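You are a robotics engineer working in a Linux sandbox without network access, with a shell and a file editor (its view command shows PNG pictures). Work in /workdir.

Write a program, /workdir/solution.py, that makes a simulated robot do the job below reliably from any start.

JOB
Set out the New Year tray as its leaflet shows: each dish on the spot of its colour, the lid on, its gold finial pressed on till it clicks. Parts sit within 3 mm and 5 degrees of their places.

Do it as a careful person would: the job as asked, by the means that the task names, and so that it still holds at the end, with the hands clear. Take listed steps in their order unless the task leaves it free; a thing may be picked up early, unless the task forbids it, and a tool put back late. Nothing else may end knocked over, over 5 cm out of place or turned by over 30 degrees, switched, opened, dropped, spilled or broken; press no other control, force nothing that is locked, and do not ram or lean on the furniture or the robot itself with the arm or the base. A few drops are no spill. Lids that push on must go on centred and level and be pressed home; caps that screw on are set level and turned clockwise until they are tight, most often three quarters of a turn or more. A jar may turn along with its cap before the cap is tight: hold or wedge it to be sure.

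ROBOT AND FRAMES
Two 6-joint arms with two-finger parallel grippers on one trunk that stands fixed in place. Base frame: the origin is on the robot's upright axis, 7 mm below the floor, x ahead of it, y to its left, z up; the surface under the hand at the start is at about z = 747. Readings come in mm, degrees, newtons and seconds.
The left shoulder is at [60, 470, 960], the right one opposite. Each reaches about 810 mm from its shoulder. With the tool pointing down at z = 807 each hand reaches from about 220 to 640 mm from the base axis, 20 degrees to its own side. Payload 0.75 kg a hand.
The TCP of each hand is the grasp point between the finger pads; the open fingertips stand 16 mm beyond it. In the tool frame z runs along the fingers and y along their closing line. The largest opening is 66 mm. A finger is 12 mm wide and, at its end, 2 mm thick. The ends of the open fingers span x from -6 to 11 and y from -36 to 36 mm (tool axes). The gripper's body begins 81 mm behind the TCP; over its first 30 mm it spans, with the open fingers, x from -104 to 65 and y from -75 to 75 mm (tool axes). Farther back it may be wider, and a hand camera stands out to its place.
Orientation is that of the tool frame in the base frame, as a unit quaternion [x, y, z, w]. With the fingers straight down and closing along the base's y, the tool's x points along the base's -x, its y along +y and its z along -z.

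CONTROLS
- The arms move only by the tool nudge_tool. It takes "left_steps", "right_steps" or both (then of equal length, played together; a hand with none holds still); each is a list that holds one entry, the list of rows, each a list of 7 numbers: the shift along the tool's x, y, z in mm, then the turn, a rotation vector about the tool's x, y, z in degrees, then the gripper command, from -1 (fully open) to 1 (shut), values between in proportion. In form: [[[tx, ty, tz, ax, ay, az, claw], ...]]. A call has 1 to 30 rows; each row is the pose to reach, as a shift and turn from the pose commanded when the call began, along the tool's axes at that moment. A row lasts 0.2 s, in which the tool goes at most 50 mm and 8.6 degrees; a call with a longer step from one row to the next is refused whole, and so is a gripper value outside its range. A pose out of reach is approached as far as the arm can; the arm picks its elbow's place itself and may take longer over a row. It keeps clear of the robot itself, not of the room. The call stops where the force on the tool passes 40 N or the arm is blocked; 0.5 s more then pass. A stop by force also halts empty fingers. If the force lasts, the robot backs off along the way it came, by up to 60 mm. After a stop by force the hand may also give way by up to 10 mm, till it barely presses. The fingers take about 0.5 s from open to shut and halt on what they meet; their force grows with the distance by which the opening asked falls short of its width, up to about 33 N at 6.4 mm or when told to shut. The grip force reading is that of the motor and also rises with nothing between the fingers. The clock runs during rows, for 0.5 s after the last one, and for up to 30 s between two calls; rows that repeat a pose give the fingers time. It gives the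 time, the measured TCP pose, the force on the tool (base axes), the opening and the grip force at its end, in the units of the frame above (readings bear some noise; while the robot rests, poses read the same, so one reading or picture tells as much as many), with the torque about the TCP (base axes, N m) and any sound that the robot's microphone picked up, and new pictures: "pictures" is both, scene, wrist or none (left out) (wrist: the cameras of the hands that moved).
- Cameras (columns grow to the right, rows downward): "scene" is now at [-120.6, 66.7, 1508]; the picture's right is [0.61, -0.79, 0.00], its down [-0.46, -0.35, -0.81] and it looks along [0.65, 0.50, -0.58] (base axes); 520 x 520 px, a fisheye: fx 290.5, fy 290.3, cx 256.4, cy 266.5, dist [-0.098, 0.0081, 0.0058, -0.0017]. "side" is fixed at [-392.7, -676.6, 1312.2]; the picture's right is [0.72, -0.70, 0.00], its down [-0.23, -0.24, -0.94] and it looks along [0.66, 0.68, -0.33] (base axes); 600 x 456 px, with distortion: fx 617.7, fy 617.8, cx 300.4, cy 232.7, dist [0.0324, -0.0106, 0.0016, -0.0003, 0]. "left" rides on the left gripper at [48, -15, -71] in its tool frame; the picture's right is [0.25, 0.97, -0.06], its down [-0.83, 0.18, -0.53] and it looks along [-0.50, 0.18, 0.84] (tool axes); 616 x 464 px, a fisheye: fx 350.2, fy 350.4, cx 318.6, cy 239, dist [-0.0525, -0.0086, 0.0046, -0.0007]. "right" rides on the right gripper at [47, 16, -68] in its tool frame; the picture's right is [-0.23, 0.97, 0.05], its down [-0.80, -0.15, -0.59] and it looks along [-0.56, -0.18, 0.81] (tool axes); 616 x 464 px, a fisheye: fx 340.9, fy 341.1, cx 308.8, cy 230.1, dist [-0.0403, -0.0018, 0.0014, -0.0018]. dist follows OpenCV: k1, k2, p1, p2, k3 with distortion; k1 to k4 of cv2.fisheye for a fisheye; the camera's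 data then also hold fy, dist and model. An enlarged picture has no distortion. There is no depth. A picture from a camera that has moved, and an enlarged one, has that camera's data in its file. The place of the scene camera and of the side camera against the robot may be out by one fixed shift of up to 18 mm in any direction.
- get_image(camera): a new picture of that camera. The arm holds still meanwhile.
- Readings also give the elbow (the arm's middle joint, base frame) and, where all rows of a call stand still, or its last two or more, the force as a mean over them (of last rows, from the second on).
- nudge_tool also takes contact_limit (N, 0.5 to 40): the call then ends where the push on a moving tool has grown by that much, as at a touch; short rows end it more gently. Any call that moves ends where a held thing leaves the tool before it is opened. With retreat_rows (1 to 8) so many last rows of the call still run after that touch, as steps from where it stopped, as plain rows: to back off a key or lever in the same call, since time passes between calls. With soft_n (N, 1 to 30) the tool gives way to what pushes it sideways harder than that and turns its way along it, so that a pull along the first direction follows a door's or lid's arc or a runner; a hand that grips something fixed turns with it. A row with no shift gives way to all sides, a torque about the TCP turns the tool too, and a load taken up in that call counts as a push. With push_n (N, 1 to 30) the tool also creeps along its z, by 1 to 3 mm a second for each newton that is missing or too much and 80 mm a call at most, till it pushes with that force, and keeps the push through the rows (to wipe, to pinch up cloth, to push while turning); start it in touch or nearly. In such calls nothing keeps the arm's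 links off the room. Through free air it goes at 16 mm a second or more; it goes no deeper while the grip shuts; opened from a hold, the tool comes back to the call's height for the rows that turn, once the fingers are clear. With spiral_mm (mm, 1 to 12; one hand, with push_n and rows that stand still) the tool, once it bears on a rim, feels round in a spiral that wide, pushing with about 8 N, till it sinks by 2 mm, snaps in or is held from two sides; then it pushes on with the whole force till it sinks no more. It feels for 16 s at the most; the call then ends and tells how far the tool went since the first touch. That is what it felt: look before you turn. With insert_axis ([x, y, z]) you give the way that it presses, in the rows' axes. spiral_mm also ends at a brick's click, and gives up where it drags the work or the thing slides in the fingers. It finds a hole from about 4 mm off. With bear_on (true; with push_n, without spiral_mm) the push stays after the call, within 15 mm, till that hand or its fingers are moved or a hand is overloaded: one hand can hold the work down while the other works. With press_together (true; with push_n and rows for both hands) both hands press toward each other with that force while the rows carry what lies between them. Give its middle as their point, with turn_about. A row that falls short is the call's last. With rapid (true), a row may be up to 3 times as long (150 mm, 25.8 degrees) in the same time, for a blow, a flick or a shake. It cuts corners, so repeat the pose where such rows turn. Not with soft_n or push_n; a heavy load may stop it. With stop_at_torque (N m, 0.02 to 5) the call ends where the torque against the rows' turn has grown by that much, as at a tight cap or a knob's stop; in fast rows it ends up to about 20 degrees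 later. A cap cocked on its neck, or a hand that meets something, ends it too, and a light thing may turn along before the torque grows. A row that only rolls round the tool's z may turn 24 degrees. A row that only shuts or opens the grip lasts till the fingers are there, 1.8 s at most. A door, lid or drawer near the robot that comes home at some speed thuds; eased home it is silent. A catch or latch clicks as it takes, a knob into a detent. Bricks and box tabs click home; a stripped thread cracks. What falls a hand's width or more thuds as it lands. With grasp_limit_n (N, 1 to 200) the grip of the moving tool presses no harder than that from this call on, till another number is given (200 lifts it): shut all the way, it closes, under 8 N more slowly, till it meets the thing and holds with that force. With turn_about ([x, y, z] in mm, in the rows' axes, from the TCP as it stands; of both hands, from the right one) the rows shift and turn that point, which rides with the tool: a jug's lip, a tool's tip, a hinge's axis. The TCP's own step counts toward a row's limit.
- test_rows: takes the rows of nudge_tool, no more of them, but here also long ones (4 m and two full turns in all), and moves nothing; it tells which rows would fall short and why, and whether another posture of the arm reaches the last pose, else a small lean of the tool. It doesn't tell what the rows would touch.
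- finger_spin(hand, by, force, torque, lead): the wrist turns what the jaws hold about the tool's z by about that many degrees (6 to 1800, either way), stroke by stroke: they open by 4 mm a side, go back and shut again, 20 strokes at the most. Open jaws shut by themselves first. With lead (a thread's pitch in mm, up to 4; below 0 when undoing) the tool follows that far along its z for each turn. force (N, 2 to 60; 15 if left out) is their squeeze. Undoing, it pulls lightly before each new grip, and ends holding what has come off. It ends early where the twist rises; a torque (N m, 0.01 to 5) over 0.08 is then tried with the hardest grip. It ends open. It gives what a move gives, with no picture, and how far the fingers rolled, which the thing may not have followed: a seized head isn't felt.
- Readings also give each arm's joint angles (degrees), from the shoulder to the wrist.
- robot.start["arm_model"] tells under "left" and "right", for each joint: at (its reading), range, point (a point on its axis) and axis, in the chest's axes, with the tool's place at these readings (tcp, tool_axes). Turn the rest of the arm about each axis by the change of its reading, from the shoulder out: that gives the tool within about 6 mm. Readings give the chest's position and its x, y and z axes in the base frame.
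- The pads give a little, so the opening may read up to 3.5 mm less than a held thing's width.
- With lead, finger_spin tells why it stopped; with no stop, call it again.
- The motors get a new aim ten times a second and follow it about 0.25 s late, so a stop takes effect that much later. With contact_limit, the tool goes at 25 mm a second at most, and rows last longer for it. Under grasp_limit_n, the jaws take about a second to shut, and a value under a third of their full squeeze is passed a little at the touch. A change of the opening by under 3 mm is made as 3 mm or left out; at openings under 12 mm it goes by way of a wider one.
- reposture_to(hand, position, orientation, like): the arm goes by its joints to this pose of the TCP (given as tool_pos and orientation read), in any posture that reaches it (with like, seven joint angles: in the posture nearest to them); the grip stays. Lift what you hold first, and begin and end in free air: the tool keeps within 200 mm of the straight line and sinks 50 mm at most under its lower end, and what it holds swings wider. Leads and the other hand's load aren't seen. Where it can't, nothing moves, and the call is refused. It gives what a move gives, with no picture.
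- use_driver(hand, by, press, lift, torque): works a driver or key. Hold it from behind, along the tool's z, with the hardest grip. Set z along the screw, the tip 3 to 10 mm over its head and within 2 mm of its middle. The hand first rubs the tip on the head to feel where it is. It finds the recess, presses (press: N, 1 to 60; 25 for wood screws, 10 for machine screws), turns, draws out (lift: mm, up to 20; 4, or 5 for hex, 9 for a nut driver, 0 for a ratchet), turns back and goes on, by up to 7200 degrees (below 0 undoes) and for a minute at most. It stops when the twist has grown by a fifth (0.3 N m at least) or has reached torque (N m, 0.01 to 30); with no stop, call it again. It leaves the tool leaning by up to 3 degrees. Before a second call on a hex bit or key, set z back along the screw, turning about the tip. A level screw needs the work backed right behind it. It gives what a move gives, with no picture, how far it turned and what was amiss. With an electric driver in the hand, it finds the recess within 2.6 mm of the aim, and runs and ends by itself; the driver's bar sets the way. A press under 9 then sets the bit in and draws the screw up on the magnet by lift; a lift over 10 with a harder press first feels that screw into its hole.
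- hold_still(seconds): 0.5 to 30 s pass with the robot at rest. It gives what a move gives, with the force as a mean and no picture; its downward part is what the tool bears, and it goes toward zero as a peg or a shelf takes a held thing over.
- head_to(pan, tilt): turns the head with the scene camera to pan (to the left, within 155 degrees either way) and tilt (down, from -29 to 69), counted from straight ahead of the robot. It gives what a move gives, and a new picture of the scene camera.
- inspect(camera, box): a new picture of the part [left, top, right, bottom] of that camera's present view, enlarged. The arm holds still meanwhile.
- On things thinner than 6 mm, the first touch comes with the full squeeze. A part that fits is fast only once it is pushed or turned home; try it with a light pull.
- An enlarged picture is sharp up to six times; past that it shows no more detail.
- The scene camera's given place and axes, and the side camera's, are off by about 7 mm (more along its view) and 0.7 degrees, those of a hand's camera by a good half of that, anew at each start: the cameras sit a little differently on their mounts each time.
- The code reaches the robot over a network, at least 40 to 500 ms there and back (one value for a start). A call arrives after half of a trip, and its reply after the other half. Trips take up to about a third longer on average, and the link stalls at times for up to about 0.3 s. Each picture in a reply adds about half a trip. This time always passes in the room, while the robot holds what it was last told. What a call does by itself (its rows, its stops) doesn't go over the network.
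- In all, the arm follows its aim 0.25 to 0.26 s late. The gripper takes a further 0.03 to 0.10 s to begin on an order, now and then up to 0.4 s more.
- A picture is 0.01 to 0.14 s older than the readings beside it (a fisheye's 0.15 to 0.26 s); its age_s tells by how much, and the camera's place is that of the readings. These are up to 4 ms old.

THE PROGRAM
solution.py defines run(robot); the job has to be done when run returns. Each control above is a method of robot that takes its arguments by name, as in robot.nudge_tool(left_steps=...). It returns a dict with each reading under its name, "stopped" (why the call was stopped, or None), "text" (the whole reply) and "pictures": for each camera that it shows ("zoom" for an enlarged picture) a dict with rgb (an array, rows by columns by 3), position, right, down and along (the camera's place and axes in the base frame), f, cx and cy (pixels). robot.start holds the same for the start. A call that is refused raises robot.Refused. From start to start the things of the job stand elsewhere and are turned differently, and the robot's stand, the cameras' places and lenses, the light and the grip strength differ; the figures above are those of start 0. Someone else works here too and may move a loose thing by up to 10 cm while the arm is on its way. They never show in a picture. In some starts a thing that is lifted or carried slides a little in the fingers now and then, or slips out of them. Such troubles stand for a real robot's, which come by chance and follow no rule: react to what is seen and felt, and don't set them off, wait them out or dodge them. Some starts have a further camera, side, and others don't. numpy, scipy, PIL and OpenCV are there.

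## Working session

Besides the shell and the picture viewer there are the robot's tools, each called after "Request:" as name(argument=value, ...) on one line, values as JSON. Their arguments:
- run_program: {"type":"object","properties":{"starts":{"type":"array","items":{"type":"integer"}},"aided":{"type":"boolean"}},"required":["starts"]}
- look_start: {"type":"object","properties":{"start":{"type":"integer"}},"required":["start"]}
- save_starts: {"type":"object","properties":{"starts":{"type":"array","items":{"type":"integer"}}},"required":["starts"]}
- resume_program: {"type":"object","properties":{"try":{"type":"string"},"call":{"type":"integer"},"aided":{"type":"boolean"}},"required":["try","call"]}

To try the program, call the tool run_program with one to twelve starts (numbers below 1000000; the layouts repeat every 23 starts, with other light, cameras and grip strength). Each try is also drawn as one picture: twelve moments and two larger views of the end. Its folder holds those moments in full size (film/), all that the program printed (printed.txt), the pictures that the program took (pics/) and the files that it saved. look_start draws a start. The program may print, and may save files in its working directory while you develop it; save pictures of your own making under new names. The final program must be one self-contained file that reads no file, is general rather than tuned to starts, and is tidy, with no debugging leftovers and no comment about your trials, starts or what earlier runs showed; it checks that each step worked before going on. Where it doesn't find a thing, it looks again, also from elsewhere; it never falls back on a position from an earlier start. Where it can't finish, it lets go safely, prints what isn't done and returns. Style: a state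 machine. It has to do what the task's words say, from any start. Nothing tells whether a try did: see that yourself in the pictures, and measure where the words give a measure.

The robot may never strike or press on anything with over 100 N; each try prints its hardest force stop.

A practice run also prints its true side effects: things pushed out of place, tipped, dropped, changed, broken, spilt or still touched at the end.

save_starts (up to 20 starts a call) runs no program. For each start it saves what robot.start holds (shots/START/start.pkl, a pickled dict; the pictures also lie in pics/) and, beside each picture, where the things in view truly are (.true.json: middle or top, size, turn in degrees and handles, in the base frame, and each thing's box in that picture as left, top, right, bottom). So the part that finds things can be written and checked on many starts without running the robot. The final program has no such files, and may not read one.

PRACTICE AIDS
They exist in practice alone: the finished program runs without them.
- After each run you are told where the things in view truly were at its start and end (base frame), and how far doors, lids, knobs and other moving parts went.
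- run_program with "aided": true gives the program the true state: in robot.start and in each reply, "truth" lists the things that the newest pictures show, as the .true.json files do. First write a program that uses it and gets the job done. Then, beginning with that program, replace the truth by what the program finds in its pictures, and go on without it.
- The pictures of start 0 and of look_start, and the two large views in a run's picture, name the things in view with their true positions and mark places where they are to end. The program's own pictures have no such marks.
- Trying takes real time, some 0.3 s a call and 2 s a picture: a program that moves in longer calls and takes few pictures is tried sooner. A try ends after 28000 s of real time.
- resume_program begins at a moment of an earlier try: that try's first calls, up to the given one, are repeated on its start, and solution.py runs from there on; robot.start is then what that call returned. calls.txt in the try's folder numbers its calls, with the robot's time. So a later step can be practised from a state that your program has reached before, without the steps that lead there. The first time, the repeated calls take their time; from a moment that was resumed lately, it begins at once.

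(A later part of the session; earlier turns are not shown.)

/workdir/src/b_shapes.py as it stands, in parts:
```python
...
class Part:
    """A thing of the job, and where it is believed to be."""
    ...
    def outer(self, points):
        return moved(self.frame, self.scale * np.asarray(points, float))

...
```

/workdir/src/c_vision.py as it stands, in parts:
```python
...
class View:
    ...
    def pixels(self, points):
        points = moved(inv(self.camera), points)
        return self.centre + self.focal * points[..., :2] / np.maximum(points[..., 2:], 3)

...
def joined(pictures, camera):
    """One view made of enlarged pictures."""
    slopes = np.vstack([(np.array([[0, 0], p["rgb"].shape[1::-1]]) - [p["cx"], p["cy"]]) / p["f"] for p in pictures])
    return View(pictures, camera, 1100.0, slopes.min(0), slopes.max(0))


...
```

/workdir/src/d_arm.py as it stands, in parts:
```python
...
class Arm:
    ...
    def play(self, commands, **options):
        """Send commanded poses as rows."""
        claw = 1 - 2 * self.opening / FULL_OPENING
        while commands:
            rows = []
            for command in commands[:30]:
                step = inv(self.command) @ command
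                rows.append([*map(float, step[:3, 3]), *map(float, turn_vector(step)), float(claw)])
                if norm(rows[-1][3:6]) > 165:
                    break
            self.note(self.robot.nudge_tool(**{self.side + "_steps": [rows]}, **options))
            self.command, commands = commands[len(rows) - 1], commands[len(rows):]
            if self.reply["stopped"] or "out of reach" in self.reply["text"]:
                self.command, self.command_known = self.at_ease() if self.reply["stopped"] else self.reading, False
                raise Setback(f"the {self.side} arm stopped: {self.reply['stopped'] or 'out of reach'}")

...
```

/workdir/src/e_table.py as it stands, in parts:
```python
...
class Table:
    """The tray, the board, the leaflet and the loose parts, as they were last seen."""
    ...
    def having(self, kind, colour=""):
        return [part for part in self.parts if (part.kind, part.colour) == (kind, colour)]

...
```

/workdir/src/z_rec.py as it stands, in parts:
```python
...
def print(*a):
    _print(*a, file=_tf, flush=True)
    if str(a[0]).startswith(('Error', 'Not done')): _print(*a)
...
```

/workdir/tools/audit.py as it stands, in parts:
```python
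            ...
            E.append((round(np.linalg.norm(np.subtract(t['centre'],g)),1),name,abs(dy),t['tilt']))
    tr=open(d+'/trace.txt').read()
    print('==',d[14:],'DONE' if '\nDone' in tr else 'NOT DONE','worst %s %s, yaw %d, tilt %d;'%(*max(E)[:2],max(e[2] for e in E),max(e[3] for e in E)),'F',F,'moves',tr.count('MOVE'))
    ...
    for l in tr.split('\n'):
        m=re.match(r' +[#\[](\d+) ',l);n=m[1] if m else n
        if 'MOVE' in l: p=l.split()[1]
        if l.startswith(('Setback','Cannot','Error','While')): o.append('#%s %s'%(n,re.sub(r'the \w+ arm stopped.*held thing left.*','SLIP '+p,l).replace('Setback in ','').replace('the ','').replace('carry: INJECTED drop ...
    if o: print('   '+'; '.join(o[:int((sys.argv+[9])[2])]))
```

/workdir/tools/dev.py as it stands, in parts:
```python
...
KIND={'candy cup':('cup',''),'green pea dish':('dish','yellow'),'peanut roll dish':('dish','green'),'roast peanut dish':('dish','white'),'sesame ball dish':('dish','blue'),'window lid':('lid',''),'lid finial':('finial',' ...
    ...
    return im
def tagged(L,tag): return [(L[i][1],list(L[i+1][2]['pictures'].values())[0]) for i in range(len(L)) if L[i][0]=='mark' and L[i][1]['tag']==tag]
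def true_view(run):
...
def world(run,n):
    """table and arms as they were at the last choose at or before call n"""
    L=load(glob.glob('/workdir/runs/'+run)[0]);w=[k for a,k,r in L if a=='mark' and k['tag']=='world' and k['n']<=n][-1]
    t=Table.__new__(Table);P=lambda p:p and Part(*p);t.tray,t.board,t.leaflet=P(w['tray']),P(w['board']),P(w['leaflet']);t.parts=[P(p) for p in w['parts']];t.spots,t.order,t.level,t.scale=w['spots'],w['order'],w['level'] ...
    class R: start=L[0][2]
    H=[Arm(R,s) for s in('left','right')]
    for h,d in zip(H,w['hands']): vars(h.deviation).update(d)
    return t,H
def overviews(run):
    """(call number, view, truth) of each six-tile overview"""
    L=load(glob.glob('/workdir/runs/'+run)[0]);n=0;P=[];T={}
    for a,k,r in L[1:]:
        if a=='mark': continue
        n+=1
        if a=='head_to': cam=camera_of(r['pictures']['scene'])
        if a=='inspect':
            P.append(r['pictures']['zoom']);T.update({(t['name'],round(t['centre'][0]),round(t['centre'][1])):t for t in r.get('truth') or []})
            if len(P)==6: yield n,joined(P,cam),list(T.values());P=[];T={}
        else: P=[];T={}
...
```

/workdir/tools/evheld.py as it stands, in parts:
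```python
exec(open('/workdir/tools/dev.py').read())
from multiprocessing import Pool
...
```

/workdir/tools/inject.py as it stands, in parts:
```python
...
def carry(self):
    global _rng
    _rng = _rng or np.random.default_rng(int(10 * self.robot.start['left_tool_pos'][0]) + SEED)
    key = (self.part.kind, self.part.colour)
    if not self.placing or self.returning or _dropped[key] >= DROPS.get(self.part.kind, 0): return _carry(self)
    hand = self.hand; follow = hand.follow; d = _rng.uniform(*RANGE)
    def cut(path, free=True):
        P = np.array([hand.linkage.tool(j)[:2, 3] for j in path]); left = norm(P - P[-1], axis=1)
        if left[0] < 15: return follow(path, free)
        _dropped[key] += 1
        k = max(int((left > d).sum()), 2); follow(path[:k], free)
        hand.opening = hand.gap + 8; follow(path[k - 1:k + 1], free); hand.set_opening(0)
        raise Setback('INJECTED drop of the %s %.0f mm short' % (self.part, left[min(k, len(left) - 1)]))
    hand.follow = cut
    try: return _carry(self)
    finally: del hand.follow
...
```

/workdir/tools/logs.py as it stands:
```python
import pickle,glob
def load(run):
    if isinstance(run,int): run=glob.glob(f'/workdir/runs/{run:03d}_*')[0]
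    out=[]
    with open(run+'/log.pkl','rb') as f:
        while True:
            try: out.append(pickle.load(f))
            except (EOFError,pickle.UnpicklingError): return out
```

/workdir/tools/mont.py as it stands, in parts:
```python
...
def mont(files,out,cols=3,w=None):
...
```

View /tmp/a.png

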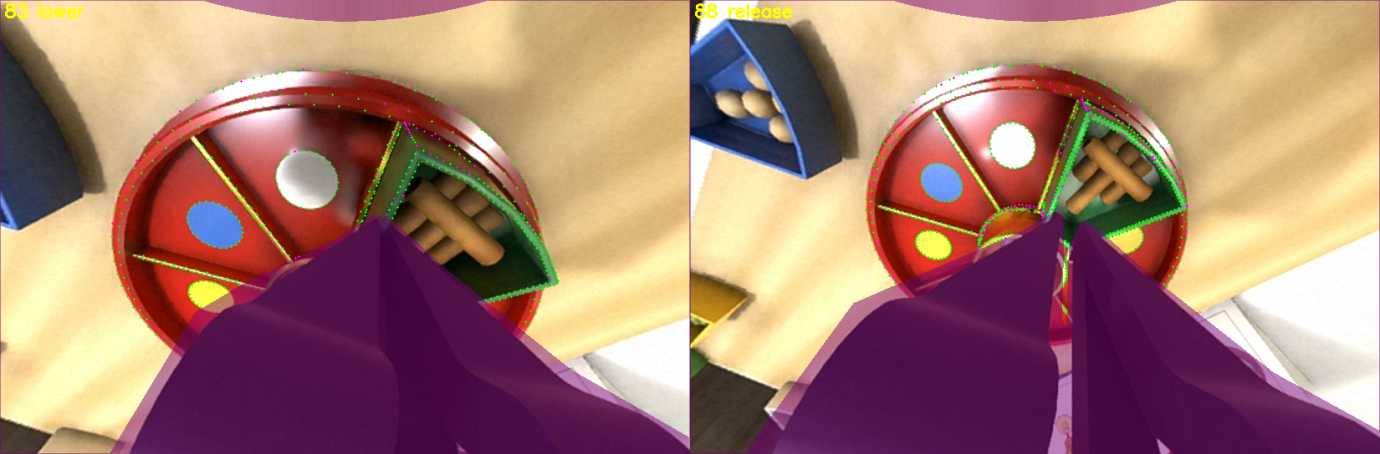

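```bash
cd /workdir && export OMP_NUM_THREADS=1 OPENBLAS_NUM_THREADS=1; cat > tools/mkdrops.py <<'E'
"""mkdrops.py NNN...: the first overview after each slip or drop -> /workdir/exp/drops/*.pkl"""
exec(open('/workdir/tools/dev.py').read())
import re,os;os.makedirs('/workdir/exp/drops',exist_ok=True)
for d in sorted(sum((glob.glob('/workdir/runs/'+a+'*') for a in sys.argv[1:]),[])):
    N=[]
    for l in open(d+'/trace.txt'):
        m=re.match(r' +[#\[](\d+) ',l);n=int(m[1]) if m else n
        if l.startswith('Setback') and ('INJECTED' in l or 'held thing left' in l): N.append(n)
    if not N: continue
    L=load(d);n=0;P=[];T={};due=None
    for a,k,r in L[1:]:
        if a=='mark':
            if k['tag']=='world': w=k
            if k['tag']=='follow' and not due: side=k['side']
            if k['tag']=='state' and k['name']=='recover' and N and k['n']>=N[0]: due=dict(n=N.pop(0),part=k['part'],world=w,at=np.array(last[side+'_tool_pos']))
            if k['tag']=='overview' and due:
                pickle.dump(dict(due,pictures=P[-6:],camera=k['camera'],truth=list(T.values()),start={x:y for x,y in L[0][2].items() if x!='pictures'}),open('/workdir/exp/drops/%s_%d.pkl'%(d[14:].replace('_start','_'),due['n']),'wb'));due=None
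            continue
        n+=1
        if a=='nudge_tool': last=r
        if a=='inspect': P.append(r['pictures']['zoom']);T.update({(t['name'],round(t['centre'][0]),round(t['centre'][1])):t for t in r.get('truth') or []})
        else: P=[];T={}
E
python tools/mkdrops.py 022 023 025; cat >> tools/dev.py <<'E'
def drop(f):
    D=pickle.load(open(f,'rb'));w=D['world'];t=Table.__new__(Table);P=lambda p:p and Part(*p)
    t.tray,t.board,t.leaflet=P(w['tray']),P(w['board']),P(w['leaflet']);t.parts=[P(p) for p in w['parts']];t.spots,t.order,t.level,t.scale=w['spots'],w['order'],w['level'],t.tray.scale
    key=tuple((D['part'].split()[::-1]+[''])[:2]);tr=[x for x in D['truth'] if x['name']=='new year tray'][0];D['off']=t.tray.outer([0,0,11])-tr['centre']
    C=[x for x in D['truth'] if KIND.get(x['name'])==key];D['true']=min(C,key=lambda x:norm(x['centre'][:2]-D['at'][:2]),default=None)
    rest=[x for x in C if x is not D['true']]
    lost=max(t.having(*key),key=lambda p:min([norm(p.frame[:2,3]-x['centre'][:2]) for x in rest],default=0));t.parts.remove(lost)
    return D,t,joined(D['pictures'],D['camera']),lost
E
cat > /tmp/u6.py <<'E'
exec(open('/workdir/tools/dev.py').read())
I=[]
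for f in sorted(glob.glob('/workdir/exp/drops/'+sys.argv[1]+'*')):
    D,t,v,lost=drop(f)
    if not D['true']: print(f,'gone');continue
    c=D['true']['centre']+D['off'];u=v.pixels(c)
    im=cv2.resize(cv2.getRectSubPix(np.clip(v.rgb[...,::-1],0,255).astype(np.uint8),(190,160),tuple(map(float,u))),(228,192))
    cv2.putText(im,'%s %s t%d'%(f[19:-4],D['part'][:3],D['true']['tilt']),(2,12),0,.45,(255,0,0),1);I.append(im);print(f[19:-4],D['part'],(c[:2]-D['at'][:2]).round(),end=' | ')
mont(I,'/tmp/a.png',6,228)
E
python /tmp/u6.py 0
```

```text
022_9_510 yellow dish [  5. -26.] | 022_9_563 lid [ 7. -0.] | 022_9_86 green dish [ 2. 13.] | 023_13_149 green dish [ 6. 15.] | 023_18_293 blue dish [30. -7.] | 025_21_201 white dish [ 27. -20.] | 025_21_32 cup [ -5. -60.] | 025_21_634 blue dish [-14. -28.] | 025_21_78 green dish [-7. -4.] | 025_35_32 cup [-17. -17.] | 025_35_77 green dish [-14. -23.] | 025_37_221 white dish [-11. -71.] | 025_37_32 cup [ 15. -18.] | 025_37_341 blue dish [-38.  -7.] | 025_37_79 green dish [-57. -12.] | 025_3_101 green dish [37.  3.] | 025_3_171 white dish [-36. -27.] | 025_3_244 blue dish [  6. -20.] | 025_3_34 cup [-27.  -8.] | 025_3_414 yellow dish [-36.  15.] | 
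```

View /tmp/a.png

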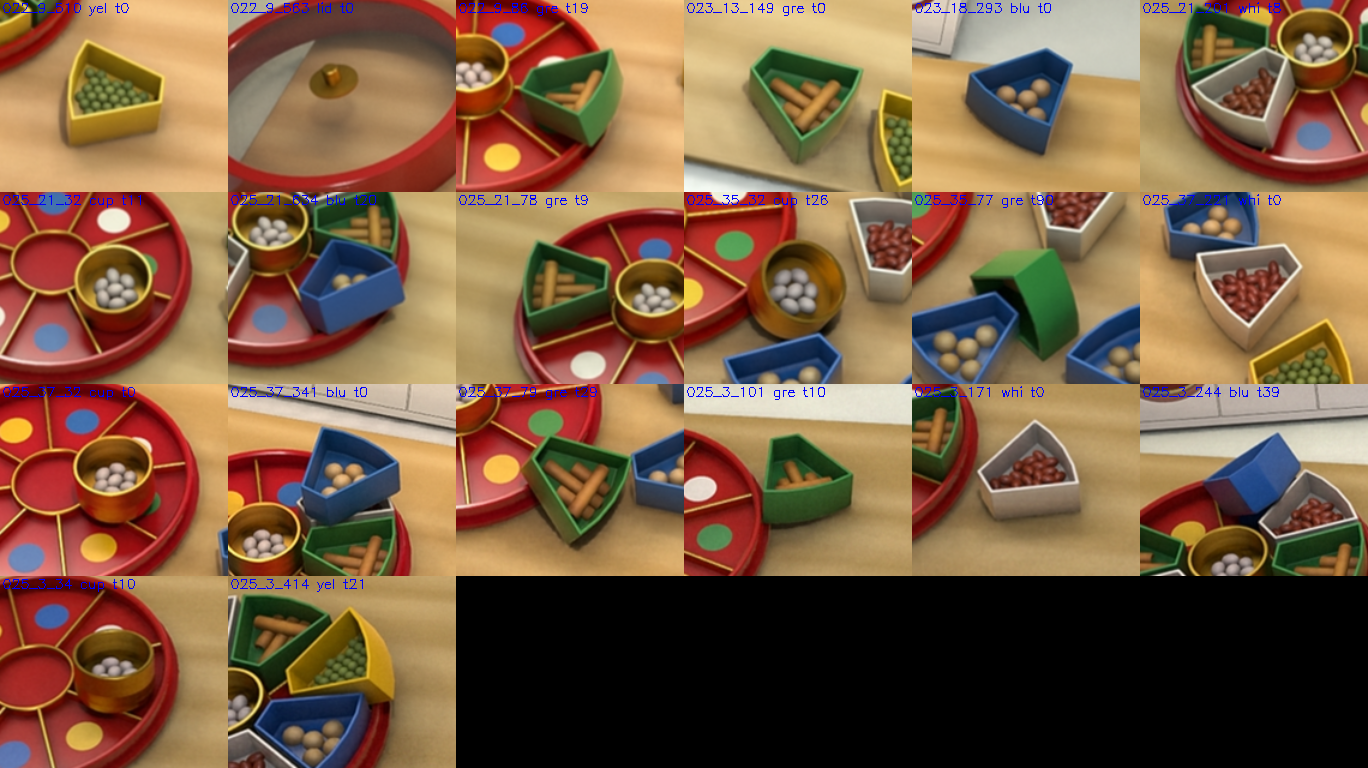

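```bash
cd /workdir && ls && wc -l src/*.py && cat build.sh && cat src/h_job.py
```

```text
build.sh
exp
pics
runs
shots
solution.py
src
start0
tools
  119 src/a_base.py
  258 src/b_shapes.py
  247 src/c_vision.py
  309 src/d_arm.py
  224 src/e_table.py
  146 src/f_eyes.py
  203 src/g_plan.py
  396 src/h_job.py
   70 src/z_rec.py
 1972 total
#!/bin/sh
cd /workdir; if [ "$1" = final ]; then cat src/[a-y]_*.py > solution.py; else cat src/[a-y]_*.py src/z_rec.py > solution.py; fi; python -c "import ast;ast.parse(open('solution.py').read())" && wc -l solution.py


# ---------------------------------------------------------------- the job

MOST_MOVES, MOST_SETBACKS_IN_A_ROW = 60, 8
TRAVEL_HEIGHT, HOVER = 125.0, 50.0
EMPTY_GAP = 0.8
# The ways in which a part may have left the pose in which it was last seen.
PUSHED, TIPPED, TURNED = spread(45, 1, 0, 4), spread(10, 10, 7, 8), spread(0, 0, 0, 30)


class Job:
    """The state machine. Each state is a method that does one step and returns the next state."""

    def __init__(self, robot):
        self.robot, self.head = robot, Head(robot)
        self.hands = [Hand(robot, side) for side in ("left", "right")]
        self.table = None
        self.surveyed = self.clicked = False
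        self.moves = self.setbacks = 0
        self.hand = self.part = self.grip = self.origin = self.anchor = self.target = None
        self.holding = self.placing = self.returning = False

    def run(self):
        state = self.prepare
        while state:
            try:
                state = state()
            except (Setback, self.robot.Refused) as trouble:
                print(f"Setback in {state.__name__}: {trouble}")
                self.setbacks += 1
                state = self.recover if self.setbacks <= MOST_SETBACKS_IN_A_ROW else self.finish
            except Impasse as trouble:
                print(f"Cannot go on: {trouble}")
                state = self.finish

    # ---- looking round

    def prepare(self):
        """Find and measure the tray, then the board and the leaflet."""
        self.park()
        for aim in Head.AIMS:
            self.head.turn_to(aim)
            view = self.head.overview()
            rough = find_tray(view)
            if rough:
                break
        else:
            raise Impasse("the tray is not to be seen")
        tray = min(self.hands, key=lambda hand: norm(rough.frame[:3, 3] - hand.linkage.shoulder)).gauge(rough)
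        seen = inv(rough.frame) @ view.camera
        view.camera = tray.frame @ pose(seen[:3, 3] * tray.scale / rough.scale, seen[:3, :3])
        self.head.correction = view.camera @ inv(camera_of(self.head.picture))
        table = Table(view, tray)
        table.find_board(view)
        self.park()
        for aim in Head.AIMS:
            self.head.turn_to(aim)
            table.read_leaflet(self.head.view(tray.frame[:3, 3] + grid((170, 380), (-330, 300), (0, 270))))
            if table.leaflet:
                self.table = table
                table.discover(view)
                self.surveyed = not table.missing()
                return self.choose if self.surveyed else self.survey
        raise Impasse("the leaflet cannot be read")

    def survey(self):
        """See where everything is now, looking from elsewhere for what is missing."""
        self.park()
        for aim in Head.AIMS:
            self.head.turn_to(aim)
            view = self.head.overview()
            if self.table.confirm(view):
                self.table.discover(view)
                self.surveyed = True
                if not self.table.missing():
                    return self.choose
        if not self.surveyed:
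            raise Setback("the tray is no longer to be seen")
        return self.search

    def search(self):
        """Look for the missing parts with the hand cameras."""
        for hand in self.hands:
            self.park(but=hand)
            shoulder = np.r_[hand.linkage.shoulder[:2], self.table.level]
            toward = heading(self.table.tray.frame[:3, 3] - shoulder)
            for azimuth in (toward - 40, toward - 10, min(toward + 30, 40)):
                self.table.discover(hand.overlook(shoulder + 430 * bearing(azimuth), self.floor))
                if not self.table.missing():
                    return self.choose
        return self.choose

    def choose(self):
        """Plan the next move, in the leaflet's order."""
        table, steps = self.table, self.table.open_steps()
        if self.clicked:
            return self.finish
        step = steps[0] if steps else ("finial", "")
        if step[0] == "lid" and not self.surveyed:
            return self.survey
        parts = [part for part in table.having(*step) if not (steps and table.in_place(part))]
        move = next_move(table, self.hands, parts, self.setbacks) if parts else None
        if not self.surveyed and not (move and table.in_place(move.part.at(move.place))):
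            return self.survey
        if move is None:
            raise Setback(f"the {' '.join(step[::-1]).strip()} " + ("cannot be taken" if parts else "is not to be seen"))
        self.moves += 1
        if self.moves > MOST_MOVES:
            raise Impasse("the parts do not stay in their places")
        self.hand, self.part, self.grip, self.origin = move.hand, move.part, move.grip, move.part.frame
        self.head_for(move.place)
        return self.approach if self.hand.deviation.sightings else self.take_bearings

    def take_bearings(self):
        """Learn how an arm deviates from all that its camera sees, since any one thing may have been moved."""
        self.park(but=self.hand)
        view = self.hand.overlook(self.part.frame[:3, 3], self.floor)
        if not self.hand.sight(view, [replace(part, doubt=spread(2, 1, 0.3, 0.5)) for part in self.table.besides()], []):
            raise Setback(f"the {self.hand.side} hand's camera does not find the parts")
        return self.approach

    # ---- moving one part

    def approach(self):
        """Hover over the part and find it with the hand camera."""
        hand, part = self.hand, self.part
        self.park(but=hand)
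        hand.opening = self.width + 14
        hand.travel(raised(part.frame, HOVER) @ self.grip, self.floor)
        view = self.find_part()
        for other in self.table.besides(part, *self.table.tray_group()):
            if other.beside(moved(part.frame @ self.grip, FINGERTIP)) < 25:
                hand.sight(view, [other], self.table.besides(other))
        return self.grasp

    def grasp(self):
        """Straddle the part, shut the fingers and check that it is between them."""
        hand, part = self.hand, self.part
        room = min(*room_for((part.frame @ self.grip)[None], self.width + 8, self.table.obstacles(part)),
                   *room_inside(part, self.grip[None], self.width + 8) + 3)
        if room < 7:
            hand.opening = self.width + max(room + 4, 7)
        for _ in range(4):
            hand.settle(part.frame @ raised(self.grip, 19), 1.2)
            self.find_part()
            if apart(hand.tool, part.frame @ raised(self.grip, 19)) < 2.5:
                break
        else:
            raise Setback(f"the hand does not come to rest over the {part}")
        self.surveyed, aim = False, part.frame @ self.grip
        hand.move(aim, 6)
        if hand.tool[2, 3] > aim[2, 3] + 2 or apart(hand.tool, aim) > (1.8 if self.width > 5 else 3):
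            hand.settle(aim, 1.2)
        if hand.tool[2, 3] > aim[2, 3] + 4:
            raise Setback(f"the fingers do not get down on the {part}")
        hand.set_opening(0)
        if not self.has_hold():
            hand.set_opening(hand.gap + 6)
            raise Setback(f"the fingers did not close on the {part}")
        self.holding, self.returning, hand.clicks = True, False, 0
        self.grip = self.grip @ pose((inv(part.frame @ self.grip) @ hand.tool)[:3, 3] * [1, 0, 1])
        return self.press if part.kind == "finial" and norm(difference(part.frame, self.goal)[:3]) < 5 else self.lift

    def lift(self):
        """Raise the part a little and see how it hangs in the fingers."""
        self.hand.move(raised(self.hand.tool, 10), 4)
        self.check_hold(self.hand.look())
        return self.carry

    def carry(self):
        """Take the part, level, to above its goal, passing just over what stands in the way."""
        hand, part = self.hand, self.part
        part.frame = hand.tool @ inv(self.grip)
        others = self.table.besides(part)
        way = route(hand, part, self.grip, raised(self.goal, 40))
        tops = [other.hull()[:, 2].max() for other in others if other.beside(way[:, :3, 3]).min() < part.radius + 15]
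        way[:, 2, 3] = max([self.table.level + DISH_HEIGHT * part.scale, *tops]) + 11
        for _ in range(3):
            hand.move(way[0] @ self.grip, 12)
            if hand.tool[2, 3] > (way[0] @ self.grip)[2, 3] - 3:
                break
        hand.regain_command()
        hand.follow(hand.paced([hand.posture(frame @ self.grip) for frame in way], 22))
        self.watch()
        return self.lower

    def lower(self):
        """Bring the part down, lining it up above each edge that it has to pass."""
        hand, kind = self.hand, self.part.kind
        for _ in range(4):
            for height in self.gates():
                self.line_up(height)
            height = self.release_height()
            hand.move(raised(self.goal, height - 0.3) @ self.grip, 3, free=False)
            aside, high = self.watch()
            for _ in range(HANDLING[kind].pushes if self.placing else 0):
                if high < height + 0.8 or aside > 2.5 or (kind == "dish" and high > height + 4):
                    break
                hand.bear_down(3)
                aside, high = self.watch()
            if self.placing and kind in ("cup", "finial") and high < 5:
                return self.press
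            if high < height + (2.5 if self.placing else 6):
                return self.release
            hand.move(raised(hand.tool, 10), 4)
        raise Setback(f"the {self.part} does not go down into its place")

    def press(self):
        """Press the cup lightly into its ring, or the finial on, harder and harder, till it clicks."""
        hand, finial = self.hand, self.part.kind == "finial"
        for _ in range(20 if finial else 5):
            if hand.clicks or hand.force[2] > (35 if finial else 10):
                break
            hand.bear_down(3)
        self.clicked = finial and hand.clicks > 0
        return self.release

    def release(self):
        """Let go, draw back and check where the part stands."""
        hand, part, table = self.hand, self.part, self.table
        self.let_go()
        part.frame = self.goal
        view = hand.look()
        self.find_anchor(view)
        fit, seen = table.measure(view, part, spread(2.5, 2.5, 3, 2.5))
        if fit.match < 0.5:
            raise Setback(f"the {part} is not where it was put")
        part.frame, part.doubt = seen.frame, seen.doubt
        if self.placing and not table.in_place(part):
            raise Setback(f"the {part} does not sit in its place")
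        if self.placing and part.kind == "finial" and not self.clicked:
            raise Setback("the finial has not clicked")
        if self.returning:
            return self.survey
        if self.placing:
            self.setbacks = 0
        return self.choose

    # ---- trouble and the end

    def recover(self):
        """Put down what is still held, then look at everything again."""
        self.surveyed = False
        if self.holding and self.hand.gap < EMPTY_GAP:
            self.holding = False
            self.table.parts.remove(self.part)
        if self.holding and not self.returning:
            spot = Planner(self.table, self.hands, self.part, 0).resting_place(self.hand, self.grip)
            self.head_for(self.origin if spot is None else spot)
            self.returning = True
            return self.carry
        self.set_down()
        if self.hand and self.setbacks % 3 == 0:
            self.park()
            self.hand.deviation = Deviation(self.hand.linkage)
        return self.survey if self.table else self.prepare

    def finish(self):
        """Let go, draw both hands back and tell how the job stands."""
        for step in (self.set_down, self.park):
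            try:
                step()
            except (Setback, self.robot.Refused) as trouble:
                print(f"While drawing back: {trouble}")
        undone = [" ".join(step[::-1]).strip() for step in (self.table.open_steps() if self.table else WANTED)]
        if undone or not self.clicked:
            print("Not done:", ", ".join(undone) or "the finial has not clicked")
        else:
            print("Done: the dishes are on their spots, the lid is on and the finial has clicked.")

    # ---- helpers of the states

    @property
    def floor(self):
        return (self.table.level if self.table else TABLE_HEIGHT + 30) + TRAVEL_HEIGHT

    @property
    def width(self):
        return HANDLING[self.part.kind].width * self.part.scale

    @property
    def foot(self):
        """The points of the part that are lined up; how a round part is turned hardly matters."""
        return DISH_CORNERS if self.part.kind == "dish" else circle(0.3 * self.part.radius)

    @property
    def goal(self):
        return self.anchor.frame @ self.target if self.placing else self.target

    def head_for(self, place):
        """A place in the tray or on the lid moves with it; any other is fixed."""
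        self.placing = self.table.in_place(self.part.at(place))
        self.anchor = self.table.having("lid")[0] if self.placing and self.part.kind == "finial" else self.table.tray
        self.target = inv(self.anchor.frame) @ place if self.placing else place

    def park(self, but=None):
        for hand in self.hands:
            if hand is not but:
                hand.park(self.floor)

    def has_hold(self):
        return max(self.width - 4, EMPTY_GAP) < self.hand.gap < self.width + 2.5

    def find_part(self):
        """See the part with the hand camera, and check that it lies as the plan took it to."""
        hand, part, view = self.hand, self.part, self.hand.look()
        if not hand.sight(view, [part], self.table.besides(part), (PUSHED, TIPPED, PUSHED + TURNED)):
            raise Setback(f"the {part} is not where it was")
        if part.gone_from(self.origin) > 12:
            raise Setback(f"the {part} has been moved")
        if hand.linkage.margin(hand.posture(part.frame @ self.grip)) < 2:
            raise Setback(f"the {part} is out of reach")
        return view

    def find_anchor(self, view):
        """Check the hand's pose against the tray or the lid, or against the parts round a free spot."""
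        hand, table = self.hand, self.table
        if not self.placing:
            others = [other for other in table.besides(self.part, *table.tray_group()) if view.shows(other.hull()).mean() > 0.6]
            for other in sorted(others, key=lambda other: apart(other.frame, self.goal))[:2]:
                hand.sight(view, [other], table.besides(other))
            return
        group = table.tray_group(self.part)
        shown = group if self.anchor is table.tray else [self.anchor]
        before = self.anchor.frame
        if not hand.sight(view, shown, table.besides(*shown), (PUSHED,)):
            raise Setback(f"the {self.anchor} is not where it was")
        if shown is not group:
            shift(table.tray_group(self.part, self.anchor), self.anchor.frame @ inv(before) @ table.tray.frame)

    def check_hold(self, view):
        if not self.has_hold():
            raise Setback(f"the {self.part} has slipped out")
        self.grip = self.hand.grip_on(view, self.part, self.grip, self.table.besides(self.part))
        self.part.frame = self.hand.tool @ inv(self.grip)

    def watch(self):
        """See the held part and its goal in one picture. Tells how far aside and how high its foot is."""
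        view, part = self.hand.look(), self.part
        self.check_hold(view)
        self.find_anchor(view)
        part.frame = self.hand.tool @ inv(self.grip)
        errors = part.outer(self.foot) - part.at(self.goal).outer(self.foot)
        return norm(errors[:, :2], axis=1).max(), errors[:, 2].mean()

    def gates(self):
        """Heights over the goal at which the part's foot is just above edges that it has to pass."""
        edges = {"cup": [DIVIDER_TOP - TRAY_FLOOR], "dish": [DISH_HEIGHT, RIM_TOP - TRAY_FLOOR, DIVIDER_TOP - TRAY_FLOOR],
                 "lid": [DISH_HEIGHT, RIM_TOP - TRAY_FLOOR], "finial": [STUD_TOP - FLANGE_TOP]}
        return self.part.scale * np.array(edges[self.part.kind] if self.placing else [DISH_HEIGHT]) + 3

    def line_up(self, height):
        """Bring the held part to so high over its goal, until the camera agrees."""
        tolerance = 0.9 if self.placing and height < 25 else 1.8
        for attempt in range(4):
            foot = moved(inv(self.grip), self.part.scale * self.foot)
            self.hand.settle(raised(self.goal, height) @ self.grip, tolerance, foot)
            aside = self.watch()[0]
            if aside < tolerance * (1.25 + 0.25 * attempt):
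                return
        if aside > 5:
            raise Setback(f"the {self.part} cannot be lined up")

    def release_height(self):
        """Between close neighbours the part is let go a little high, where the fingers have room to open."""
        heights = np.arange(0, 4.0)
        tools = np.array([raised(self.goal, height) @ self.grip for height in heights])
        room = room_for(tools, self.width + 2 * HANDLING[self.part.kind].release, self.table.besides(self.part))
        return heights[min((room < -0.7).sum(), len(heights) - 1)]

    def let_go(self):
        hand = self.hand
        with suppress(Setback):
            hand.relax()
        self.holding = False
        hand.set_opening(hand.gap + 2 * HANDLING[self.part.kind].release)
        tool = hand.tool
        hand.move(raised(tool, 14), 4)
        hand.move(raised(tool, HOVER), 20)

    def set_down(self):
        """As a last resort, lower what is held onto whatever is under it, and let go."""
        if self.holding:
            hand = self.hand
            with suppress(Setback):
                for _ in range(30):
                    before = hand.tool
                    hand.move(raised(before, -5), 3, free=False)
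                    if hand.tool[2, 3] > before[2, 3] - 1:
                        break
            self.let_go()


def run(robot):
    Job(robot).run()
```

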